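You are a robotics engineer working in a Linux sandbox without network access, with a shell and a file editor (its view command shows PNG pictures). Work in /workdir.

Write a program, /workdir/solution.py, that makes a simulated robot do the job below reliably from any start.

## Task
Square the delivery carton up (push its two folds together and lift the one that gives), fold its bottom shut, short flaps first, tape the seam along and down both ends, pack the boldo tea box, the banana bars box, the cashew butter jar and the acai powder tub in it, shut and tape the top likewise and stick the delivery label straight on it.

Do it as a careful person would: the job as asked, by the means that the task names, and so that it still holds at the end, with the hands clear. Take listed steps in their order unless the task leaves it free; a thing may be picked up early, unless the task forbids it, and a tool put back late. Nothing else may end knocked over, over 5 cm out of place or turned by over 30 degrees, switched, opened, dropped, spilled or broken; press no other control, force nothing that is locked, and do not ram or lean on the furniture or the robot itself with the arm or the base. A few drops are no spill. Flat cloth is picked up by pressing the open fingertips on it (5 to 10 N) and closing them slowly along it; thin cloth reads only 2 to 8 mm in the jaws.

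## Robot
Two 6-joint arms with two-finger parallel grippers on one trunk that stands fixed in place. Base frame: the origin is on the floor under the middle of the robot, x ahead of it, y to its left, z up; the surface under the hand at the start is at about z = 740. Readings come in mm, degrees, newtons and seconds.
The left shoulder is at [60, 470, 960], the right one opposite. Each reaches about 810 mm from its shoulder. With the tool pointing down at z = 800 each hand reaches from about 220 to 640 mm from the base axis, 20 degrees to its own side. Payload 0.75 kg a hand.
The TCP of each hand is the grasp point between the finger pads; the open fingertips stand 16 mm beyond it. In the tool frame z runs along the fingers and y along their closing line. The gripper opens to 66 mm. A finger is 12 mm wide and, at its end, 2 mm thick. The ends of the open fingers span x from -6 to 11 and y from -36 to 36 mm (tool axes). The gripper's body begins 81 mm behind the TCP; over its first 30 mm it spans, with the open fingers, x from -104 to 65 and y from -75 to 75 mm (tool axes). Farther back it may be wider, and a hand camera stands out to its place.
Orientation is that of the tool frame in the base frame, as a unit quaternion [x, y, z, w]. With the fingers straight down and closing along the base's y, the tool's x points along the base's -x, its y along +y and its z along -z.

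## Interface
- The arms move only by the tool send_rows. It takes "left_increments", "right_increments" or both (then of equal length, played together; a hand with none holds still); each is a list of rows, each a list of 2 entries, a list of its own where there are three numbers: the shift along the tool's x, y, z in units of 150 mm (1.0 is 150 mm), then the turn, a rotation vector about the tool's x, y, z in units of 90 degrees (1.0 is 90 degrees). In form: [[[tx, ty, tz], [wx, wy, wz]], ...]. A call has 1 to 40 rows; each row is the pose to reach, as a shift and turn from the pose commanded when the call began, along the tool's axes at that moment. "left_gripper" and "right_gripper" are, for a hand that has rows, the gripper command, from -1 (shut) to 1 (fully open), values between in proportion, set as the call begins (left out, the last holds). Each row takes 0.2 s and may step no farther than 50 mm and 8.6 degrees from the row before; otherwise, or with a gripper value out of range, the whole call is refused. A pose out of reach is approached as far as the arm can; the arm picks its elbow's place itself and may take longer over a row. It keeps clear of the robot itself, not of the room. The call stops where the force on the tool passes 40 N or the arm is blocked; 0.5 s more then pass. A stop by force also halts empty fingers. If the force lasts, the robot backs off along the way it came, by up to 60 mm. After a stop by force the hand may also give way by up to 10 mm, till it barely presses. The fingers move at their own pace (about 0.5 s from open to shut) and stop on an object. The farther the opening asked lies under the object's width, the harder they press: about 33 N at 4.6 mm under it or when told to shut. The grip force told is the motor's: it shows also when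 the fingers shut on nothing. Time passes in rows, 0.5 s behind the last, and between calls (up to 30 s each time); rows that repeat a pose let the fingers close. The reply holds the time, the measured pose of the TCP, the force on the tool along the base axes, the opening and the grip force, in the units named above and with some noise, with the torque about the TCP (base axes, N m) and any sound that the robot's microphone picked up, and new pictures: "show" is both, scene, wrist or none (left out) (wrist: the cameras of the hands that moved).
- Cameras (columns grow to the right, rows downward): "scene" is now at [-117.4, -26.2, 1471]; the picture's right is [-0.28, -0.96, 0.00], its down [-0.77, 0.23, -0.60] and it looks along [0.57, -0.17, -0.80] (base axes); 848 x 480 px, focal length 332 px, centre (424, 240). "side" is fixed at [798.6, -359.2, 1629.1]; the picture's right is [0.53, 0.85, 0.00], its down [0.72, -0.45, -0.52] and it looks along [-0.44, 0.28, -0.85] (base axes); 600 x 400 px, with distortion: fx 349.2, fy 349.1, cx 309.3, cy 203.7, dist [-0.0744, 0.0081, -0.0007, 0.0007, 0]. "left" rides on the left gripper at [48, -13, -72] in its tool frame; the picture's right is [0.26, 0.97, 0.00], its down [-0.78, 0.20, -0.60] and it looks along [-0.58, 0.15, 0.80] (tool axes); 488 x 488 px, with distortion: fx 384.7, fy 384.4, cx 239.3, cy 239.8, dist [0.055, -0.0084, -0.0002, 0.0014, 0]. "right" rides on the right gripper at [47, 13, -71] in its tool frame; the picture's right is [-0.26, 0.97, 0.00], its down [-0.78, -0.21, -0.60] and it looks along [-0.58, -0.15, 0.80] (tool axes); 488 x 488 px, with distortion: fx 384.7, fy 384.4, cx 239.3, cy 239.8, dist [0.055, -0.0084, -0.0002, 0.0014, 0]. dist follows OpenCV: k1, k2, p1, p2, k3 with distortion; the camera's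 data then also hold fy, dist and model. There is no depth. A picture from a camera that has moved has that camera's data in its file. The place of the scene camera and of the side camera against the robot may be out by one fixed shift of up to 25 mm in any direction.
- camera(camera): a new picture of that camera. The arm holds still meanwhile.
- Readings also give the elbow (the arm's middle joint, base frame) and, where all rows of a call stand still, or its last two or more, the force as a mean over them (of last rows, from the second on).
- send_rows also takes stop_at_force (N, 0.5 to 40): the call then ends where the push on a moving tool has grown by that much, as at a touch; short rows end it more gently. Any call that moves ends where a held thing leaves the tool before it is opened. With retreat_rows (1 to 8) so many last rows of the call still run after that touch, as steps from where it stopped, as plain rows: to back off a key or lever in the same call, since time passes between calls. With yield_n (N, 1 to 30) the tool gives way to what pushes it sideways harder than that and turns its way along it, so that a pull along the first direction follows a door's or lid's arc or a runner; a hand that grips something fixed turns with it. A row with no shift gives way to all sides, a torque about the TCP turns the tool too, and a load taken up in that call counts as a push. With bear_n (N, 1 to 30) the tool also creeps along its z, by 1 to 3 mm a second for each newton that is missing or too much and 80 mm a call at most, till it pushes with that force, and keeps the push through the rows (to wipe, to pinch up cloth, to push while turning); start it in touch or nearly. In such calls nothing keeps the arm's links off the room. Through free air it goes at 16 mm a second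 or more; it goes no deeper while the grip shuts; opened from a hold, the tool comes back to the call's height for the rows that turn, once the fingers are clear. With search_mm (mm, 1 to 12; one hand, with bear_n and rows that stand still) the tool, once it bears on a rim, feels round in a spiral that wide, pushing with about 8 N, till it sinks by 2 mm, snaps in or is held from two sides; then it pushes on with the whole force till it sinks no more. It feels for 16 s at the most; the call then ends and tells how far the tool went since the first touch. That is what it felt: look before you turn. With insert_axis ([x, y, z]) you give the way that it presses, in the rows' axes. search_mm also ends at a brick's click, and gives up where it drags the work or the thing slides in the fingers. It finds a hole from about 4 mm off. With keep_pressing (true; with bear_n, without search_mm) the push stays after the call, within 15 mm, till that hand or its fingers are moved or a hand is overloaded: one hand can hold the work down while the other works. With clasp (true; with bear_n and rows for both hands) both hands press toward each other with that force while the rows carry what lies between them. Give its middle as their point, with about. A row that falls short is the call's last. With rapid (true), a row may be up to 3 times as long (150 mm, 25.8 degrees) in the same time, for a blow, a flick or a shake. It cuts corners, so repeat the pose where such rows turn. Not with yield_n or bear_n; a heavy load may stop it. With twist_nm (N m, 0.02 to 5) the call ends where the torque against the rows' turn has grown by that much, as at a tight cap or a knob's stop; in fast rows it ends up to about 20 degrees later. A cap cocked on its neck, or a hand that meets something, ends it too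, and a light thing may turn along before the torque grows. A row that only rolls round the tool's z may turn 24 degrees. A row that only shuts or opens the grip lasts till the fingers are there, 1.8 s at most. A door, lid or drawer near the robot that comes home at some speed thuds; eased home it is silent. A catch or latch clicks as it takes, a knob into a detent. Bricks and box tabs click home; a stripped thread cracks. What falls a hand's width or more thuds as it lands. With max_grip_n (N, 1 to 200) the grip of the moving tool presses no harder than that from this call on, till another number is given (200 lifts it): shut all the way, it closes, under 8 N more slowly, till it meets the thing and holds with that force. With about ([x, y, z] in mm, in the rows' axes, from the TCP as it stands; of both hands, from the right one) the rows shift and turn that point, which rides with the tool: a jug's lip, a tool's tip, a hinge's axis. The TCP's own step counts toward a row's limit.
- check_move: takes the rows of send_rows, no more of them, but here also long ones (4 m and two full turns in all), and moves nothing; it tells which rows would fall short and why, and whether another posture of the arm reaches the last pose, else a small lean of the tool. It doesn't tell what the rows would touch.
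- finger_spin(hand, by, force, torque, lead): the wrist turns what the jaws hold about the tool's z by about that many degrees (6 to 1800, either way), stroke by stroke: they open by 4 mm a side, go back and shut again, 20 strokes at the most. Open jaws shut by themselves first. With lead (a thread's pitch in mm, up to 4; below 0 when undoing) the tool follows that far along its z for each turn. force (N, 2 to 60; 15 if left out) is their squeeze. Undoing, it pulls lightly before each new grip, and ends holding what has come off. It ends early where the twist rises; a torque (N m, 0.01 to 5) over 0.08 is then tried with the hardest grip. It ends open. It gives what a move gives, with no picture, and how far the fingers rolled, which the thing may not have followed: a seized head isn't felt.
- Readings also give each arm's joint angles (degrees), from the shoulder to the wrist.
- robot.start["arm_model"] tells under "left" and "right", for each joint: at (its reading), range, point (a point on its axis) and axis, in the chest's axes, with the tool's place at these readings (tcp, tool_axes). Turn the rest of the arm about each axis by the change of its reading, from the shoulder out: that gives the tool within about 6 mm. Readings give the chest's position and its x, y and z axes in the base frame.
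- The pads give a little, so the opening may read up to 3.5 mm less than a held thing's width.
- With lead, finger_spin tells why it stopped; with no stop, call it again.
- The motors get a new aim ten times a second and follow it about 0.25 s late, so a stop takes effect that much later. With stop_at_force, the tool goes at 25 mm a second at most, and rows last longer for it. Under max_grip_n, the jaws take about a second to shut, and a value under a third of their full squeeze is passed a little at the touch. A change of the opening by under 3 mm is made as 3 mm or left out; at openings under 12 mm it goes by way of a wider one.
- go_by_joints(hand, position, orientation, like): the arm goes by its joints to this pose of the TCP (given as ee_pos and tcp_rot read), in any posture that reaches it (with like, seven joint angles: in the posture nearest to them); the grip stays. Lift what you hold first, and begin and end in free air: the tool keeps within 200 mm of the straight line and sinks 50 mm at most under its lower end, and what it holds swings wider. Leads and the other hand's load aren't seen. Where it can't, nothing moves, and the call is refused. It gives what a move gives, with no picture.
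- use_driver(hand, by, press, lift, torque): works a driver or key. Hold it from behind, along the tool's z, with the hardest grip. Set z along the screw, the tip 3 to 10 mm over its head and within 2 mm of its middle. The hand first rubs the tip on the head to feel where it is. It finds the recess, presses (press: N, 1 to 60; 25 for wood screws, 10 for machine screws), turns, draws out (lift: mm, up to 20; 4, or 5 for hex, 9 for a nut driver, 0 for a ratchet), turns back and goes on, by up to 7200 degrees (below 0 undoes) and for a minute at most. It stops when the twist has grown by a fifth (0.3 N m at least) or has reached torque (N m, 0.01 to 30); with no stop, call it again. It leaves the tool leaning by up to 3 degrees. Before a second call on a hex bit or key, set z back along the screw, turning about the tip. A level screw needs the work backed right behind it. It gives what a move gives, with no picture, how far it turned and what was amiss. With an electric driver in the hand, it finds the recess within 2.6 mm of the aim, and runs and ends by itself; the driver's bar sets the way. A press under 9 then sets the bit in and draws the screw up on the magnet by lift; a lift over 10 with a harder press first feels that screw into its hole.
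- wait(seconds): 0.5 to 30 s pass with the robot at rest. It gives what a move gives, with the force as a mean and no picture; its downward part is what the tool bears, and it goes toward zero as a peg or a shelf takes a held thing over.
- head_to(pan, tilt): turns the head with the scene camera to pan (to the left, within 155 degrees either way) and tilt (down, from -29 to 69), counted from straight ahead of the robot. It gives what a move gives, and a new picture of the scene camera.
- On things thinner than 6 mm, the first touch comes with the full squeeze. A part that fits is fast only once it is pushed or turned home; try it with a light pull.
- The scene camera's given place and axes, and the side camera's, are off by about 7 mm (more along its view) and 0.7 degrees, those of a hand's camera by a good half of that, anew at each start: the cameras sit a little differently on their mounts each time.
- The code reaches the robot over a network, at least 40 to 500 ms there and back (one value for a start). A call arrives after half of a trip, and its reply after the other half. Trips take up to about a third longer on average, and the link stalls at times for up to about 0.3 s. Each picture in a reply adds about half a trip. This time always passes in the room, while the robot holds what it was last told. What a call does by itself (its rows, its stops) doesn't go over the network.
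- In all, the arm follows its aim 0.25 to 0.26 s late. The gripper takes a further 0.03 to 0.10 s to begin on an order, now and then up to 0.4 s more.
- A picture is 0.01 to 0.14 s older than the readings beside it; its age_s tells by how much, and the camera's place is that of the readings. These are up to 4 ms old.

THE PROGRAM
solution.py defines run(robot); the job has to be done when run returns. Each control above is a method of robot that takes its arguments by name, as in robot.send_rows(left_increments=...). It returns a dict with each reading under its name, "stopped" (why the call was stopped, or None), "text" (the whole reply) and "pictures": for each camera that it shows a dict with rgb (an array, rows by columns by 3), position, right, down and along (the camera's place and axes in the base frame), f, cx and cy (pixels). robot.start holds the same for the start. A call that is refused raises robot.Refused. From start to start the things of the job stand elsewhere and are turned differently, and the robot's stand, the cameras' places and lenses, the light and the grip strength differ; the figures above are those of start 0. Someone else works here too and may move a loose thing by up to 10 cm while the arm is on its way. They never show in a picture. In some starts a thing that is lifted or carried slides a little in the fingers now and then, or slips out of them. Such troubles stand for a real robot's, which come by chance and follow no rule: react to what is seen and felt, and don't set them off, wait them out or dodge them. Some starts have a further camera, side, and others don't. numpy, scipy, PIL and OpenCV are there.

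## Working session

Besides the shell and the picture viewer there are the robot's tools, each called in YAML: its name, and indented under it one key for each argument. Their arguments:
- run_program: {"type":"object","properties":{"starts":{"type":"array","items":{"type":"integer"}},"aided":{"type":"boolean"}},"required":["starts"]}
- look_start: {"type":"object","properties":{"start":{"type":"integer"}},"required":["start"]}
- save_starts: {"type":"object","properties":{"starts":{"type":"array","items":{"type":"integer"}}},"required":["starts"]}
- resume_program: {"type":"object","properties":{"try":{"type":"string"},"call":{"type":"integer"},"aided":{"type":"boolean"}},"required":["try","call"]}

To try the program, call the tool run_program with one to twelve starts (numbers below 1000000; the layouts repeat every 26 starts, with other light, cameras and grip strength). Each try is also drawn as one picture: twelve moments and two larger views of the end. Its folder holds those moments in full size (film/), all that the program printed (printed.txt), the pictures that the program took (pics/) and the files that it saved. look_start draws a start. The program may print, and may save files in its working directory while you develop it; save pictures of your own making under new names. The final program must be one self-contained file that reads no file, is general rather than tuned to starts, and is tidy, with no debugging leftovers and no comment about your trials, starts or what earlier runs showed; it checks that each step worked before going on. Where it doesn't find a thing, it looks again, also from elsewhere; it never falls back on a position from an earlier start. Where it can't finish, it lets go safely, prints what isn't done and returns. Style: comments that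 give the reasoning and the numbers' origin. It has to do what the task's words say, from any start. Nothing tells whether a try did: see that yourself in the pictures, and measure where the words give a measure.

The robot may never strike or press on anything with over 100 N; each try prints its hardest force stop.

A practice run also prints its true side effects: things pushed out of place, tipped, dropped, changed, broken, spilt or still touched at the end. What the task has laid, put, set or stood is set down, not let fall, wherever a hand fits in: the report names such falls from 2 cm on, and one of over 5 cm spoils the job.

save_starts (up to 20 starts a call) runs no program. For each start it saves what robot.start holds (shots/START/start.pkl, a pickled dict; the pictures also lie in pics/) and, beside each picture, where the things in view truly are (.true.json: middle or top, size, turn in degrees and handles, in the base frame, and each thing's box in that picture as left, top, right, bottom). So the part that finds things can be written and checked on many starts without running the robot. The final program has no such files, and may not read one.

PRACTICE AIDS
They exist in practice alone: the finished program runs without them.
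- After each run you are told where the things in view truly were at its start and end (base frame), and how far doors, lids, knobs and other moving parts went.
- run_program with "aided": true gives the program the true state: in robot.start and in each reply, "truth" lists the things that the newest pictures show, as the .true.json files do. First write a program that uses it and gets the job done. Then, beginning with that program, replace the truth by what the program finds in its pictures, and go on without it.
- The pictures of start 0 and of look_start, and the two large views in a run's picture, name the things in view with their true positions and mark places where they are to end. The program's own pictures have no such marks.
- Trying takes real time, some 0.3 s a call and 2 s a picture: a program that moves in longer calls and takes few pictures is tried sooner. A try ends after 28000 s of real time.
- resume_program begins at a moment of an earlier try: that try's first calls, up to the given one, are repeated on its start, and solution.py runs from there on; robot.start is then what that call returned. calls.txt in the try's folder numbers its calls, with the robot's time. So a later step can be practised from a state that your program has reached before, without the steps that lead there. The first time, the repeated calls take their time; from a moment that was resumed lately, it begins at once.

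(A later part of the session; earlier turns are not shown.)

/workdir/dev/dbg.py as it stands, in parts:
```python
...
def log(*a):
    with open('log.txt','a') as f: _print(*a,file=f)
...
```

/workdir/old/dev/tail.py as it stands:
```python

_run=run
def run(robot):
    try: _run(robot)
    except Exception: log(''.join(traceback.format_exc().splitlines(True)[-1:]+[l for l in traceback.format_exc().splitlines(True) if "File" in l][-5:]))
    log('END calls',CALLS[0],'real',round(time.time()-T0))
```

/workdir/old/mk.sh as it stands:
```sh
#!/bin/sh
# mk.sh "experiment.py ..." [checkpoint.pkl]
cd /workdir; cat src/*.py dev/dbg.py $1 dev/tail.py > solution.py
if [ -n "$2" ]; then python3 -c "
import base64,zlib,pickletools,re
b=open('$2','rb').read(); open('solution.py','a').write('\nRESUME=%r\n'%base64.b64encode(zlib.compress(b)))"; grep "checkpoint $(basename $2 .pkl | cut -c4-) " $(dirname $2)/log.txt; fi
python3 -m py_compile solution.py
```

run_program:
  starts: [0,2,5,14]
  aided: true

```text
start 0: the program ran to its end; ended at 390 s after 232 calls; force stops 0; side effects: none; picture: runs/075_start0/film.png
truly, at the start (base frame, mm): boldo tea box middle [259.0, 185.0, 770.0], turned 67.0 degrees; delivery carton inside top [339.0, -188.0, 818.0], turned -92.0 degrees; banana bars box middle [415.0, 50.0, 761.0], turned -15.0 degrees; cashew butter jar middle [389.0, 217.0, 773.0], turned 52.0 degrees; acai powder tub middle [558.0, -55.0, 777.0], turned 93.0 degrees; delivery label middle [535.0, 95.0, 815.0], turned -87.0 degrees; label feeder middle [561.0, 96.0, 777.0], turned -87.0 degrees; delivery carton back wall middle [379.0, -339.0, 751.0], turned to 178.0 degrees (shut 90.0, open 0.0); delivery carton back top flap middle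 [467.0, -342.0, 751.0], turned to 0.0 degrees (shut 90.0, open 0.0); delivery carton back bottom flap middle [290.0, -336.0, 751.0], turned to 0.0 degrees (shut 90.0, open 0.0); delivery carton left bottom flap middle [300.0, -152.0, 748.0], turned to 0.0 degrees (shut 90.0, open 0.0); delivery carton left wall middle [385.0, -154.0, 748.0], turned to 2.0 degrees (shut 90.0, open 0.0); delivery carton front top flap middle [472.0, -193.0, 742.0], turned to 0.0 degrees (shut 90.0, open 0.0); delivery carton front bottom flap middle [295.0, -187.0, 742.0], turned to 0.0 degrees (shut 90.0, open 0.0); delivery carton left top flap middle [470.0, -157.0, 748.0], turned to 0.0 degrees (shut 90.0, open 0.0); leaflet middle [736.0, -259.0, 873.0], turned -87.0 degrees
truly, at the end (base frame, mm): boldo tea box middle [259.0, 185.0, 770.0], turned 67.0 degrees; delivery carton inside top [432.0, -142.0, 911.0], turned 153.0 degrees; banana bars box middle [436.0, 345.0, 761.0], turned 6.0 degrees; cashew butter jar middle [389.0, 217.0, 773.0], turned 52.0 degrees; acai powder tub middle [554.0, 350.0, 777.0], turned 131.0 degrees; delivery label middle [535.0, 95.0, 815.0], turned -87.0 degrees; delivery carton back bottom flap middle [399.0, -212.0, 955.0], turned to -0.8 degrees (shut 90.0, open 0.0); delivery carton back wall middle [400.0, -212.0, 866.0], turned to 89.0 degrees (shut 90.0, open 0.0); delivery carton left bottom flap middle [499.0, -177.0, 918.0], turned to 82.3 degrees (shut 90.0, open 0.0); green tape gun middle [471.0, -591.0, 769.0], turned 13.0 degrees
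truly, parts that move: delivery carton back wall turns from 90 (shut) to 0 (open) degrees: 178 at the start, 45 to 178 on the way, 89 at the end; delivery carton back top flap turns from 90 (shut) to 0 (open) degrees: 0 at the start, -1.5 to 3.4 on the way, 0 at the end; delivery carton back bottom flap turns from 90 (shut) to 0 (open) degrees: 0 at the start, -3.7 to 7.1 on the way, -0.8 at the end; delivery carton left bottom flap turns from 90 (shut) to 0 (open) degrees: 0 at the start, 0 to 93.1 on the way, 82.3 at the end; delivery carton left wall turns from 90 (shut) to 0 (open) degrees: 2 at the start, 2 to 135 on the way, 91 at the end; delivery carton front top flap turns from 90 (shut) to 0 (open) degrees: 0 at the start, 0 to 6.6 on the way, 1.4 at the end; delivery carton front bottom flap turns from 90 (shut) to 0 (open) degrees: 0 at the start, -5.9 to 61.7 on the way, 29 at the end; delivery carton left top flap turns from 90 (shut) to 0 (open) degrees: 0 at the start, 0 to 0 on the way, 0 at the end

start 2: the program ran to its end; ended at 464 s after 222 calls; force stops 0; side effects: ord carton on the floor; picture: runs/075_start2/film.png
truly, at the start (base frame, mm): delivery carton middle [515.0, -51.0, 742.0], turned -74.0 degrees; boldo tea box middle [318.0, 165.0, 770.0], turned -28.0 degrees; delivery carton inside top [473.0, -63.0, 818.0], turned -74.0 degrees; banana bars box middle [440.0, 120.0, 761.0], turned 83.0 degrees; cashew butter jar middle [306.0, 310.0, 773.0], turned 152.0 degrees; acai powder tub middle [414.0, 368.0, 777.0], turned 67.0 degrees; delivery label middle [561.0, 186.0, 815.0], turned -52.0 degrees; delivery carton left bottom flap middle [424.0, -41.0, 748.0], turned to 0.0 degrees (shut 90.0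, open 0.0); delivery carton front bottom flap middle [430.0, -76.0, 742.0], turned to 0.0 degrees (shut 90.0, open 0.0); delivery carton back bottom flap middle [472.0, -220.0, 751.0], turned to 0.0 degrees (shut 90.0, open 0.0); delivery carton left wall middle [506.0, -17.0, 748.0], turned to 2.0 degrees (shut 90.0, open 0.0); delivery carton back wall middle [557.0, -195.0, 751.0], turned to 178.0 degrees (shut 90.0, open 0.0); delivery carton left top flap middle [587.0, 6.0, 748.0], turned to 0.0 degrees (shut 90.0, open 0.0); delivery carton front top flap middle [601.0, -26.0, 742.0], turned to 0.0 degrees (shut 90.0, open 0.0); delivery carton back top flap middle [642.0, -170.0, 751.0], turned to 0.0 degrees (shut 90.0, open 0.0); label feeder middle [582.0, 203.0, 777.0], turned -52.0 degrees
truly, at the end (base frame, mm): boldo tea box middle [318.0, 165.0, 770.0], turned -28.0 degrees; delivery carton inside top [549.0, 1531.0, 122.0], turned 57.0 degrees; banana bars box middle [441.0, 469.0, 761.0], turned 154.0 degrees; cashew butter jar middle [306.0, 310.0, 773.0], turned 152.0 degrees; acai powder tub middle [414.0, 368.0, 777.0], turned 67.0 degrees; delivery label middle [561.0, 186.0, 815.0], turned -52.0 degrees
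truly, parts that move: delivery carton left bottom flap turns from 90 (shut) to 0 (open) degrees: 0 at the start, -1.8 to 17.2 on the way, 4.9 at the end; delivery carton front bottom flap turns from 90 (shut) to 0 (open) degrees: 0 at the start, -14.5 to 0.5 on the way, -1.4 at the end; delivery carton back bottom flap turns from 90 (shut) to 0 (open) degrees: 0 at the start, -8.6 to 0 on the way, -1.5 at the end; delivery carton left wall turns from 90 (shut) to 0 (open) degrees: 2 at the start, 2 to 135 on the way, 89.8 at the end; delivery carton back wall turns from 90 (shut) to 0 (open) degrees: 178 at the start, 45 to 178 on the way, 90.2 at the end; delivery carton left top flap turns from 90 (shut) to 0 (open) degrees: 0 at the start, 0 to 0 on the way, 0 at the end; delivery carton front top flap turns from 90 (shut) to 0 (open) degrees: 0 at the start, -2.3 to 1.2 on the way, 1.2 at the end; delivery carton back top flap turns from 90 (shut) to 0 (open) degrees: 0 at the start, 0 to 0.4 on the way, 0.4 at the end

start 5: the program ran to its end; ended at 464 s after 242 calls; force stops 0; side effects: none; picture: runs/075_start5/film.png
truly, at the start (base frame, mm): boldo tea box middle [361.0, 120.0, 770.0], turned -33.0 degrees; delivery carton inside top [377.0, -218.0, 818.0], turned -69.0 degrees; banana bars box middle [484.0, 0.0, 761.0], turned 174.0 degrees; cashew butter jar middle [399.0, 293.0, 773.0], turned 91.0 degrees; acai powder tub middle [469.0, 193.0, 777.0], turned 145.0 degrees; delivery label middle [596.0, 134.0, 815.0], turned -77.0 degrees; delivery carton left bottom flap middle [327.0, -200.0, 748.0], turned to 0.0 degrees (shut 90.0, open 0.0); delivery carton left wall middle [407.0, -170.0, 748.0], turned to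 2.0 degrees (shut 90.0, open 0.0); delivery carton front bottom flap middle [336.0, -234.0, 742.0], turned to 0.0 degrees (shut 90.0, open 0.0); delivery carton left top flap middle [486.0, -139.0, 748.0], turned to 0.0 degrees (shut 90.0, open 0.0); delivery carton front top flap middle [502.0, -171.0, 742.0], turned to 0.0 degrees (shut 90.0, open 0.0); delivery carton back bottom flap middle [389.0, -374.0, 751.0], turned to 0.0 degrees (shut 90.0, open 0.0); delivery carton back wall middle [473.0, -343.0, 751.0], turned to 178.0 degrees (shut 90.0, open 0.0); delivery carton back top flap middle [556.0, -311.0, 751.0], turned to 0.0 degrees (shut 90.0, open 0.0); label feeder middle [621.0, 140.0, 777.0], turned -77.0 degrees
truly, at the end (base frame, mm): delivery carton middle [657.0, 324.0, 921.0], turned -66.0 degrees; boldo tea box middle [379.0, 370.0, 770.0], turned 8.0 degrees; delivery carton inside top [697.0, 298.0, 846.0], turned -66.0 degrees; banana bars box middle [560.0, 348.0, 761.0], turned 142.0 degrees; cashew butter jar middle [399.0, 293.0, 773.0], turned 91.0 degrees; acai powder tub middle [469.0, 194.0, 777.0], turned 145.0 degrees; delivery label middle [596.0, 134.0, 815.0], turned -77.0 degrees; delivery carton front top flap middle [575.0, 297.0, 939.0], turned to 1.4 degrees (shut 90.0, open 0.0)
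truly, parts that move: delivery carton left bottom flap turns from 90 (shut) to 0 (open) degrees: 0 at the start, 0 to 22.9 on the way, 8.8 at the end; delivery carton left wall turns from 90 (shut) to 0 (open) degrees: 2 at the start, 2 to 135 on the way, 72.2 at the end; delivery carton front bottom flap turns from 90 (shut) to 0 (open) degrees: 0 at the start, -16.3 to 0.2 on the way, -4 at the end; delivery carton left top flap turns from 90 (shut) to 0 (open) degrees: 0 at the start, 0 to 1.2 on the way, 1.2 at the end; delivery carton front top flap turns from 90 (shut) to 0 (open) degrees: 0 at the start, -0.7 to 1.4 on the way, 1.4 at the end; delivery carton back bottom flap turns from 90 (shut) to 0 (open) degrees: 0 at the start, -9.4 to 0 on the way, -1.5 at the end; delivery carton back wall turns from 90 (shut) to 0 (open) degrees: 178 at the start, 45 to 178 on the way, 107.8 at the end; delivery carton back top flap turns from 90 (shut) to 0 (open) degrees: 0 at the start, 0 to 1.3 on the way, 1.3 at the end

start 14: the program ran to its end; ended at 335 s after 165 calls; force stops 0; side effects: none; picture: runs/075_start14/film.png
truly, at the start (base frame, mm): delivery carton middle [494.0, -122.0, 742.0], turned -87.0 degrees; boldo tea box middle [350.0, 119.0, 770.0], turned -76.0 degrees; delivery carton inside top [449.0, -124.0, 818.0], turned -87.0 degrees; banana bars box middle [516.0, 120.0, 761.0], turned -158.0 degrees; cashew butter jar middle [456.0, 366.0, 773.0], turned -75.0 degrees; acai powder tub middle [441.0, 256.0, 777.0], turned 126.0 degrees; delivery label middle [661.0, 174.0, 815.0], turned -67.0 degrees; delivery carton left bottom flap middle [407.0, -91.0, 748.0], turned to 0.0 degrees (shut 90.0, open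 0.0); delivery carton front bottom flap middle [405.0, -126.0, 742.0], turned to 0.0 degrees (shut 90.0, open 0.0); delivery carton left wall middle [492.0, -87.0, 748.0], turned to 2.0 degrees (shut 90.0, open 0.0); delivery carton back bottom flap middle [412.0, -276.0, 751.0], turned to 0.0 degrees (shut 90.0, open 0.0); delivery carton left top flap middle [577.0, -83.0, 748.0], turned to 0.0 degrees (shut 90.0, open 0.0); delivery carton back wall middle [501.0, -272.0, 751.0], turned to 178.0 degrees (shut 90.0, open 0.0); delivery carton front top flap middle [582.0, -117.0, 742.0], turned to 0.0 degrees (shut 90.0, open 0.0); delivery carton back top flap middle [590.0, -267.0, 751.0], turned to 0.0 degrees (shut 90.0, open 0.0); delivery carton right top flap middle [588.0, -302.0, 744.0], turned to -0.0 degrees (shut 90.0, open 0.0)
truly, at the end (base frame, mm): delivery carton middle [479.0, -121.0, 742.0], turned -88.0 degrees; boldo tea box middle [553.0, 425.0, 770.0], turned -31.0 degrees; delivery carton inside top [435.0, -123.0, 818.0], turned -88.0 degrees; banana bars box middle [397.0, 427.0, 761.0], turned -162.0 degrees; cashew butter jar middle [456.0, 366.0, 773.0], turned -75.0 degrees; acai powder tub middle [441.0, 256.0, 777.0], turned 126.0 degrees; delivery label middle [661.0, 174.0, 815.0], turned -67.0 degrees
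truly, parts that move: delivery carton left bottom flap turns from 90 (shut) to 0 (open) degrees: 0 at the start, 0 to 0.4 on the way, 0.4 at the end; delivery carton front bottom flap turns from 90 (shut) to 0 (open) degrees: 0 at the start, 0 to 0 on the way, 0 at the end; delivery carton left wall turns from 90 (shut) to 0 (open) degrees: 2 at the start, 2 to 2 on the way, 2 at the end; delivery carton back bottom flap turns from 90 (shut) to 0 (open) degrees: 0 at the start, 0 to 0.3 on the way, 0.3 at the end; delivery carton left top flap turns from 90 (shut) to 0 (open) degrees: 0 at the start, -0.9 to 0 on the way, -0.5 at the end; delivery carton back wall turns from 90 (shut) to 0 (open) degrees: 178 at the start, 178 to 178 on the way, 178 at the end; delivery carton front top flap turns from 90 (shut) to 0 (open) degrees: 0 at the start, 0 to 1.8 on the way, 0.4 at the end; delivery carton back top flap turns from 90 (shut) to 0 (open) degrees: 0 at the start, 0 to 0.3 on the way, 0.3 at the end
```

```bash
cd /workdir && cat > lg <<'E'
#!/bin/sh
# lg start from-pattern [lines] : part of the newest try's log at that start
d=$(ls -d /workdir/runs/*_start$1 | tail -1); echo "--- $d"
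sed -n "/$2/,\$p" $d/log.txt | grep -v '^    chose' | sed "s/; the commanded pose is now the measured one//; s/'\] stopped.*//; s/<run_path>.//; s/ (the readings are from after the stop)//" | cut -c1-${W:-170} | head -${3:-30}
E
chmod +x lg; ./lg 2 ' squeeze ' 26; ./lg 5 ' squeeze ' 24; ./lg 14 ' touch R' 22; ./lg 0 ' squeeze ' 60
```

```text
--- /workdir/runs/075_start2
  #105 t218 squeeze L m[1,-1,1] F[-19,-2,5] o0 R m[-5,0,3] F[15,0,-5] o52 C[454,-144,742] y-88 t0 W2 
  #107 t222 start L m[1,-1,1] F[-19,-4,5] o0 R m[-6,-2,7] F[14,7,-1] o51 C[453,-144,742] y-88 t0 W25 
  #109 t223 rise L m[1,-1,1] F[-13,-5,5] o0 R m[-2,-1,1] F[6,1,-2] o50 C[453,-145,742] y-88 t0 W44 
  #111 t226 stand L m[1,-2,1] F[-6,-2,4] o0 R m[-2,0,1] F[5,-9,3] o50 C[452,-146,742] y-88 t0 W80 
  #113 t228 hold R m[5,2,2] F[6,-9,10] o50 C[452,-146,742] y-88 t0 W82 
  #115 t230 away L m[0,1,1] F[8,9,-6] o0 C[453,-146,742] y-88 t0 W82 
    see carton [117] 0.51 [448,-145,735,-88,84] d[-2,0,0,-1,-1]
  #119 t237 past R m[2,1,1] F[10,-11,6] o50 C[448,-148,742] y-88 t0 W135 
  #122 t252 back R m[-3,-1,3] F[-6,9,5] o50 C[445,-151,742] y-88 t0 W93 
  #124 t254 ease R m[0,0,0] F[-2,1,-6] o50 C[445,-151,742] y-88 t0 W92 
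  #126 t255 away R m[1,1,1] F[-2,2,-5] o50 C[445,-151,742] y-88 t0 W92 
    see carton [127] 0.57 [442,-145,735,-89,91] d[-6,-1,0,-1,4]
== 2 stand it bottom up #127 t255 real 538
    see carton [129] 0.60 [440,-147,735,-89,92] d[-1,-1,0,0,1]
  #131 t262 pinch R m[0,1,1] F[-2,-5,4] o40 C[445,-151,742] y-88 t0 W92 
  #134 t271 carry R m[-1,-2,-3] F[10,9,-1] o2 C[467,-65,900] y154 t93 W89 B:0,0,0,-2 
  #136 t273 down R m[0,-1,0] F[-2,-2,6] o2 C[471,-64,873] y154 t92 W89 B:0,0,0,-2 
  #139 t277 away R m[-1,-1,-1] F[2,2,-5] o40 C[473,-61,866] y154 t90 W89 B:0,0,0,-1 
    see carton [140] 0.52 [432,-128,912,-26,1,0,-2,-1,0] d[2,7,0,1,1,0,-2,-1,0]
== 3 shut the bottom #140 t277 real 590
    see carton [145, 146, 147] 0.05 [432,-128,912,-26,1,0,-2,-1,0] NO
  EXC Trouble: the carton has been moved < reach:1578 < shut:1914 < go:2214
  RECOVER
    see carton [151] 0.05 [432,-128,912,-26,1,0,-2,-1,0] NO
    see leaflet [151] 0.46 [724,-71,733,6] d[0,2,0,-1]
    see tape gun [151] 0.69 [627,-448,763,17] d[1,-1,0,0]
--- /workdir/runs/075_start5
  #141 t256 squeeze L m[-1,-2,-2] F[-22,-4,4] o0 R m[-5,-5,2] F[18,10,-7] o52 C[450,-156,742] y-83 t0 W2 
  #143 t259 start L m[-1,-3,-2] F[-21,-4,4] o0 R m[-5,-4,5] F[15,10,-1] o51 C[450,-157,742] y-83 t0 W25 
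  #145 t260 rise L m[0,-4,-1] F[-6,2,3] o0 R m[-3,-2,2] F[8,10,0] o51 C[450,-157,742] y-83 t0 W45 
  #147 t262 stand L m[0,-3,-1] F[-2,0,1] o0 R m[-3,-1,3] F[2,-3,-4] o51 C[451,-158,742] y-82 t0 W81 
  #149 t264 hold R m[3,1,3] F[6,-10,10] o50 C[451,-158,742] y-82 t0 W83 
  #151 t266 away L m[-2,-4,-3] F[8,7,-7] o0 C[451,-158,742] y-82 t0 W82 
    see carton [153] 0.51 [448,-158,737,-83,84] d[1,0,0,0,-1]
  #155 t273 past R m[-1,1,2] F[8,-12,9] o50 C[454,-156,742] y-82 t0 W135 
  #158 t286 back R m[1,0,4] F[-5,11,4] o50 C[453,-160,742] y-82 t0 W92 
  #160 t288 ease R m[3,-1,-1] F[1,1,-7] o50 C[453,-160,742] y-82 t0 W91 
  #162 t289 away R m[4,-2,0] F[-1,2,-6] o50 C[453,-160,742] y-82 t0 W91 
    see carton [163] 0.51 [450,-156,737,-83,90] d[2,2,0,0,3]
== 2 stand it bottom up #163 t289 real 614
    see carton [165] 0.53 [450,-157,737,-83,91] d[0,-2,0,0,1]
  #167 t296 pinch R m[0,3,-1] F[-3,-6,5] o40 C[453,-160,742] y-82 t0 W91 
  #170 t305 carry R m[0,-1,-1] F[10,9,0] o2 C[468,-62,903] y154 t93 W89 B:0,0,0,-2 
  #172 t307 down R m[-1,0,0] F[1,1,6] o2 C[469,-61,875] y154 t92 W89 B:0,0,0,-2 
  #175 t309 away R m[0,0,0] F[1,1,-5] o40 C[471,-58,866] y155 t90 W89 B:0,0,0,-1 
    see carton [176] 0.53 [433,-126,914,-25,1,0,-2,-2,0] d[3,9,0,2,1,0,-2,-2,0]
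== 3 shut the bottom #176 t309 real 660
    see carton [181, 182, 183] 0.44 [433,-126,914,-25,-1,0,-2,-2,0] d[1,0,0,0,-2,0,0,0,0]
  #184 t323 over L m[-1,1,-1] F[-6,7,-1] o66 R m[-1,-1,-1] F[-8,-10,-1] o0 
  #185 t324 near L m[1,2,-1] F[-7,7,1] o66 R m[0,0,0] F[11,13,2] o0 
  #189 t328 tip L m[-4,-4,2] F[-12,7,2] o66 R m[11,-6,4] F[14,11,1] o0 C[477,-81,866] y157 t90 W73 B:21,15,-3,-2 
--- /workdir/runs/075_start14
  #109 t234 touch R m[1,-1,1] F[0,-15,13] o49 C[494,-122,742] y-87 t0 W2 
  #111 t236 level R m[0,0,1] F[3,12,-7] o50 C[494,-122,742] y-87 t0 W2 
  #115 t240 meet L m[-3,4,0] F[-8,-5,9] o0 R m[0,-1,-3] F[1,4,0] o50 C[494,-122,742] y-87 t0 W2 
  #117 t243 squeeze L m[17,-17,3] F[-14,-4,8] o0 R m[-22,-9,-2] F[9,1,1] o52 C[483,-142,752] y-86 t6 W2 
  ! 118 send_rows ['stopped in row 4 (right hand): the held thing left the tool
  ! 119 send_rows ['stopped in row 8 (right hand): the held thing left the tool
  #121 t250 start L m[36,-33,9] F[3,6,-6] o0 R m[-40,-9,10] F[4,9,-6] o50 C[475,-150,779] y-82 t20 W2 
  #123 t252 rise L m[25,-18,8] F[3,3,-5] o0 R m[-21,-5,6] F[1,1,-7] o50 C[477,-136,791] y-82 t27 W2 
  #125 t255 stand L m[7,3,6] F[0,4,-2] o0 R m[22,12,12] F[13,-10,7] o52 C[486,-110,809] y-81 t38 W2 
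  #127 t257 hold R m[10,16,48] F[18,-20,27] o66 C[486,-98,822] y-80 t47 W2 
  #129 t259 away L m[2,1,13] F[8,8,-5] o0 C[486,-91,823] y-82 t46 W2 
    see carton [131] 0.08 [490,-120,740,-87,85] NO
  EXC Trouble: the carton is not where it should be < follow:1541 < square:1845 < go:2214
  RECOVER
  ! 133 send_rows ['stopped in row 6 (right hand): the held thing left the tool
    see carton [136] 0.07 [490,-120,740,-87,85] NO
    see leaflet [136] 0.53 [751,-130,739,1] d[-1,0,0,0]
    see tape gun [136] 0.70 [598,-547,769,19] d[0,0,0,0]
    see label feeder [136] 0.57 [681,187,740,23] d[0,1,0,-1]
    see cashew butter jar [136] 0.55 [452,370,740,0] d[0,0,0,0]
    see acai powder tub [136] 0.57 [438,260,740,0] d[0,0,0,0]
    see banana bars box [136] 0.61 [394,431,739,18] d[0,1,0,0]
--- /workdir/runs/075_start0
  #125 t239 squeeze L m[0,1,-2] F[-18,-3,3] o0 R m[-3,-2,0] F[16,3,-1] o52 C[423,-160,742] y-89 t0 W2 
  #127 t242 start L m[0,1,-2] F[-17,-3,4] o0 R m[-4,-2,4] F[15,7,0] o51 C[423,-160,742] y-89 t0 W25 
  #129 t244 rise L m[0,1,-2] F[-12,-4,4] o0 R m[-1,-2,0] F[6,0,-4] o51 C[423,-161,742] y-89 t0 W44 
  #131 t246 stand L m[0,0,-2] F[-9,-5,5] o0 R m[0,-1,1] F[5,-9,5] o50 C[423,-162,742] y-89 t0 W80 
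  #133 t247 hold R m[2,1,2] F[6,-10,9] o50 C[423,-162,743] y-89 t0 W84 
  #135 t249 away L m[-3,0,0] F[7,7,-5] o0 C[423,-162,742] y-89 t0 W82 
    see carton [137] 0.54 [420,-159,739,-89,83] d[0,0,0,0,-2]
  #139 t256 past R m[1,0,1] F[11,-11,9] o50 C[424,-162,742] y-89 t0 W135 
  #142 t270 back R m[-1,-1,3] F[-7,9,5] o50 C[423,-165,742] y-89 t0 W92 
  #144 t272 ease R m[2,0,0] F[-1,1,-7] o50 C[423,-165,742] y-89 t0 W91 
  #146 t273 away R m[2,0,-1] F[-1,0,-5] o50 C[423,-165,742] y-89 t0 W91 
    see carton [147] 0.55 [420,-159,739,-89,90] d[0,0,0,0,3]
== 2 stand it bottom up #147 t273 real 570
    see carton [149] 0.60 [421,-162,739,-89,92] d[1,-3,0,0,2]
  #151 t280 pinch R m[0,2,0] F[-2,-4,6] o40 C[423,-165,742] y-89 t0 W91 
  #154 t289 carry R m[-1,-1,-1] F[8,9,-1] o2 C[463,-64,896] y154 t93 W89 B:0,0,0,-2 
  #156 t290 down R m[1,0,4] F[2,3,12] o2 C[467,-63,870] y154 t91 W89 B:0,0,0,-3 
  #159 t294 away R m[-1,-1,-1] F[2,2,-5] o40 C[468,-60,866] y154 t90 W89 B:0,0,0,-1 
    see carton [160] 0.53 [430,-125,916,-26,0,1,-3,-2,0] d[0,10,0,1,0,1,-3,-2,0]
== 3 shut the bottom #160 t294 real 619
    see carton [165, 166, 167] 0.46 [431,-125,916,-26,-2,1,-4,-2,0] d[2,0,0,0,-2,0,-1,0,0]
  #168 t308 over L m[1,-1,-2] F[-5,6,0] o66 R m[-2,0,-1] F[-8,-10,-2] o0 
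  #171 t311 near L m[0,1,1] F[-7,7,0] o66 R m[1,-1,3] F[10,13,1] o0 
  #175 t314 tip L m[-3,-4,2] F[-11,7,2] o66 R m[8,-7,1] F[10,7,-1] o0 C[479,-76,866] y152 t90 W81 B:27,15,-1,-1 
  #177 t316 lean L m[-3,-6,5] F[-10,5,8] o66 R m[10,-6,3] F[0,-10,5] o0 C[479,-77,866] y152 t90 W83 B:58,44,-5,-2 
  #179 t318 flat L m[0,1,-1] F[1,-2,8] o66 R m[3,-5,-4] F[-4,-11,2] o0 C[478,-72,866] y151 t90 W87 B:91,92,-1,-1 
  #181 t319 away R m[1,0,2] F[8,12,2] o0 C[478,-71,866] y151 t90 W87 B:45,93,-1,-1 T:?,0,2,? 
    see carton [182] 0.47 [436,-135,916,-28,48,0,95,-1,0] d[4,-9,0,-2,-2,0,5,-1,0]
  #185 t326 hold R m[0,-2,-3] F[-6,-12,2] o65 C[479,-69,866] y152 t90 W87 B:93,94,-1,-1 
  #187 t328 roll L m[1,11,-10] F[-11,11,4] o66 C[483,-74,867] y151 t90 W87 B:93,103,10,-1 T:0,?,?,1 
  #189 t330 roll_on L m[7,20,-11] F[-10,14,2] o66 C[481,-83,866] y152 t90 W87 B:92,99,30,-1 T:0,?,?,3 
  #191 t333 cross L m[9,14,3] F[-5,11,7] o66 C[479,-83,866] y154 t90 W87 B:92,79,28,-1 T:0,?,?,2 
  #193 t334 crease L m[20,30,22] F[-13,16,24] o66 C[478,-84,866] y154 t90 W87 B:92,80,30,-1 T:0,?,?,3 
  #196 t342 brace L m[0,-1,8] F[1,-3,5] o66 C[467,-77,866] y157 t90 W87 B:93,86,31,-1 
  #198 t345 away R m[1,-2,-3] F[1,1,-5] o66 C[468,-77,866] y157 t90 W87 B:88,87,31,-1 
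    see carton [199] 0.54 [428,-142,916,-21,86,40,90,1,0] d[-7,-7,0,6,1,-2,0,1,0]
  #202 t351 tip_right L m[-1,1,-2] F[0,3,6] o66 R m[1,-1,0] F[-4,-10,2] o52 C[473,-63,866] y157 t86 W87 B:88,108,31,7 T:?,0,4,0 
  #204 t352 lean_right L m[2,7,-5] F[-2,5,6] o66 R m[1,-4,-5] F[1,-5,5] o52 C[476,-59,865] y157 t84 W87 B:88,111,31,2 T:?,0,6,0 
  #206 t354 flat_right L m[5,10,-3] F[1,2,1] o66 R m[0,-4,-6] F[-1,-4,12] o53 C[480,-56,866] y155 t90 W87 B:88,102,31,1 T:?,0,5,-1 
  #208 t356 away L m[-1,0,-1] F[7,-8,-4] o66 C[415,7,866] y-180 t90 W91 B:82,86,29,1 
  #211 t360 away R m[-2,2,-3] F[6,6,-2] o52 C[415,7,866] y-180 t90 W91 B:82,86,29,1 T:?,0,1,0 
    see carton [212] -0.02 [428,-142,916,-21,85,47,85,47,0] NO
  EXC Trouble: the carton is not where it should be < follow:1541 < see_flaps:1905 < shut:1934 < go:2214
  RECOVER
    see carton [214] -0.00 [428,-142,916,-21,85,47,85,47,0] NO
    see leaflet [214] 0.49 [635,-261,736,5] d[1,0,0,0]
    see tape gun [214] 0.74 [432,-614,767,14] d[0,0,0,0]
    see label feeder [214] 0.55 [555,100,738,4] d[-1,0,0,0]
    see boldo tea box [214] 0.68 [255,187,737,67] d[-1,-1,0,0]
    see cashew butter jar [214] 0.61 [383,220,736,0] d[3,1,0,0]
    see banana bars box [214] 0.63 [430,348,738,7] d[0,0,0,0]
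    see acai powder tub [214] 0.50 [547,352,737,38] d[0,0,0,0]
    see carton [214] 0.45 [410,-66,916,1,83,46,87,48,0] d[-18,76,0,23,-2,-1,2,1,0]
== 3 shut the bottom #214 t365 real 796
    see carton [216] 0.46 [411,-66,916,1,81,45,88,48,0] d[1,0,0,-1,-2,-1,1,0,0]
  #218 t374 pinch R m[0,2,0] F[0,1,4] o36 C[415,7,866] y-180 t90 W91 B:82,86,29,1 
  #221 t378 slide R m[-1,0,0] F[11,10,0] o2 C[467,-72,867] y153 t89 W91 B:82,86,29,0 
  #224 t381 away R m[0,-2,-1] F[0,0,-5] o36 C[467,-73,866] y153 t90 W91 B:82,86,29,0 
    see carton [225] 0.53 [428,-138,916,-26,81,44,88,47,0] d[-2,-3,0,1,-2,-2,1,-1,0]
  EXC Trouble: the right hand has no room or reach for its next move < choose:609 < choose:2161 < plan:1762 < shut:1912 < go:2214
```

```bash
cd /workdir && ls && ls runs | tail -10 && wc -l src/*.py dev/*.py && cat mk.sh lg
```

```text
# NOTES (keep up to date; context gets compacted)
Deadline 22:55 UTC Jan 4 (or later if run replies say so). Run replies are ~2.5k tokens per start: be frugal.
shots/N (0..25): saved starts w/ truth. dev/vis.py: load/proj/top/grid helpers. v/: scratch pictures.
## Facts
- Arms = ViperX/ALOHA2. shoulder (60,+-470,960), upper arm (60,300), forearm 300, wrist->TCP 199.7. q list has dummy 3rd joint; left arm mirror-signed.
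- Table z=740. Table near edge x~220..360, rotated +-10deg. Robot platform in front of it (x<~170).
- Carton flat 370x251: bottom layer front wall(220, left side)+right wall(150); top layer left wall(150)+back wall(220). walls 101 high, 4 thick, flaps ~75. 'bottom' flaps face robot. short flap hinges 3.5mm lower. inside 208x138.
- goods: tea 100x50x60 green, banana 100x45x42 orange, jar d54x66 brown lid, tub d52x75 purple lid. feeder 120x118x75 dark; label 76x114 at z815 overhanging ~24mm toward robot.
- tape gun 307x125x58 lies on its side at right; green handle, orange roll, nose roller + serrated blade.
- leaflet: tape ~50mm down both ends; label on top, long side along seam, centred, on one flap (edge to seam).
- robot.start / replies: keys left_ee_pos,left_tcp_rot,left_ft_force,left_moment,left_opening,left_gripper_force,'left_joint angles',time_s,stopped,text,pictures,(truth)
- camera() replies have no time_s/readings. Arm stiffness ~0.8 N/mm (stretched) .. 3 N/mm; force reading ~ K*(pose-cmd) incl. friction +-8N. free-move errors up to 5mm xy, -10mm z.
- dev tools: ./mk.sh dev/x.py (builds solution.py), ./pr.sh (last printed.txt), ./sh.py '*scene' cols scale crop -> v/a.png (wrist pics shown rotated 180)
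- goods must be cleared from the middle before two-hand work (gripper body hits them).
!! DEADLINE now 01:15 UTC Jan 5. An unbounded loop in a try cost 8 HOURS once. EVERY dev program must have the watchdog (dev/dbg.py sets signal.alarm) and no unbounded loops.
__pycache__
data
dev
dry.py
lg
mk.sh
old
pics
pr.sh
runs
sh.py
shots
solution.py
src
start0
v
073_start22
073_start9
074_start0
074_start2
074_start3
074_start5
075_start0
075_start14
075_start2
075_start5
   235 src/10_geom.py
   197 src/20_rig.py
   264 src/25_room.py
   169 src/30_sight.py
   137 src/35_fit.py
    85 src/40_things.py
   326 src/45_ways.py
   234 src/50_bench.py
   444 src/60_job.py
   138 dev/dbg.py
     9 dev/ed.py
    16 dev/feas.py
    18 dev/lay.py
    40 dev/layouts.py
    16 dev/plot.py
    24 dev/pv.py
    22 dev/stiff.py
    17 dev/stubs.py
     6 dev/t1.py
    27 dev/tr.py
    20 dev/vis.py
  2444 total
#!/bin/sh
# [UPTO=n] [SNAP=0] [LIMIT=s] mk.sh [runs/X/ckN.pkl] : development build of solution.py
cd /workdir; cat src/*.py dev/dbg.py $EXTRA > solution.py; echo "UPTO,SNAP,LIMIT=${UPTO:-99},${SNAP:-1},${LIMIT:-6000}" >> solution.py
if [ -n "$1" ]; then python3 -c "
import base64,zlib,pickle
b=open('$1','rb').read(); open('solution.py','a').write('RESUME=%r\n'%base64.b64encode(zlib.compress(b))); print('resume at call',pickle.loads(b)[1])"; fi
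python3 -m py_compile solution.py
#!/bin/sh
# lg start from-pattern [lines] : part of the newest try's log at that start
d=$(ls -d /workdir/runs/*_start$1 | tail -1); echo "--- $d"
sed -n "/$2/,\$p" $d/log.txt | grep -v '^    chose' | sed "s/; the commanded pose is now the measured one//; s/'\] stopped.*//; s/<run_path>.//; s/ (the readings are from after the stop)//" | cut -c1-${W:-170} | head -${3:-30}
```

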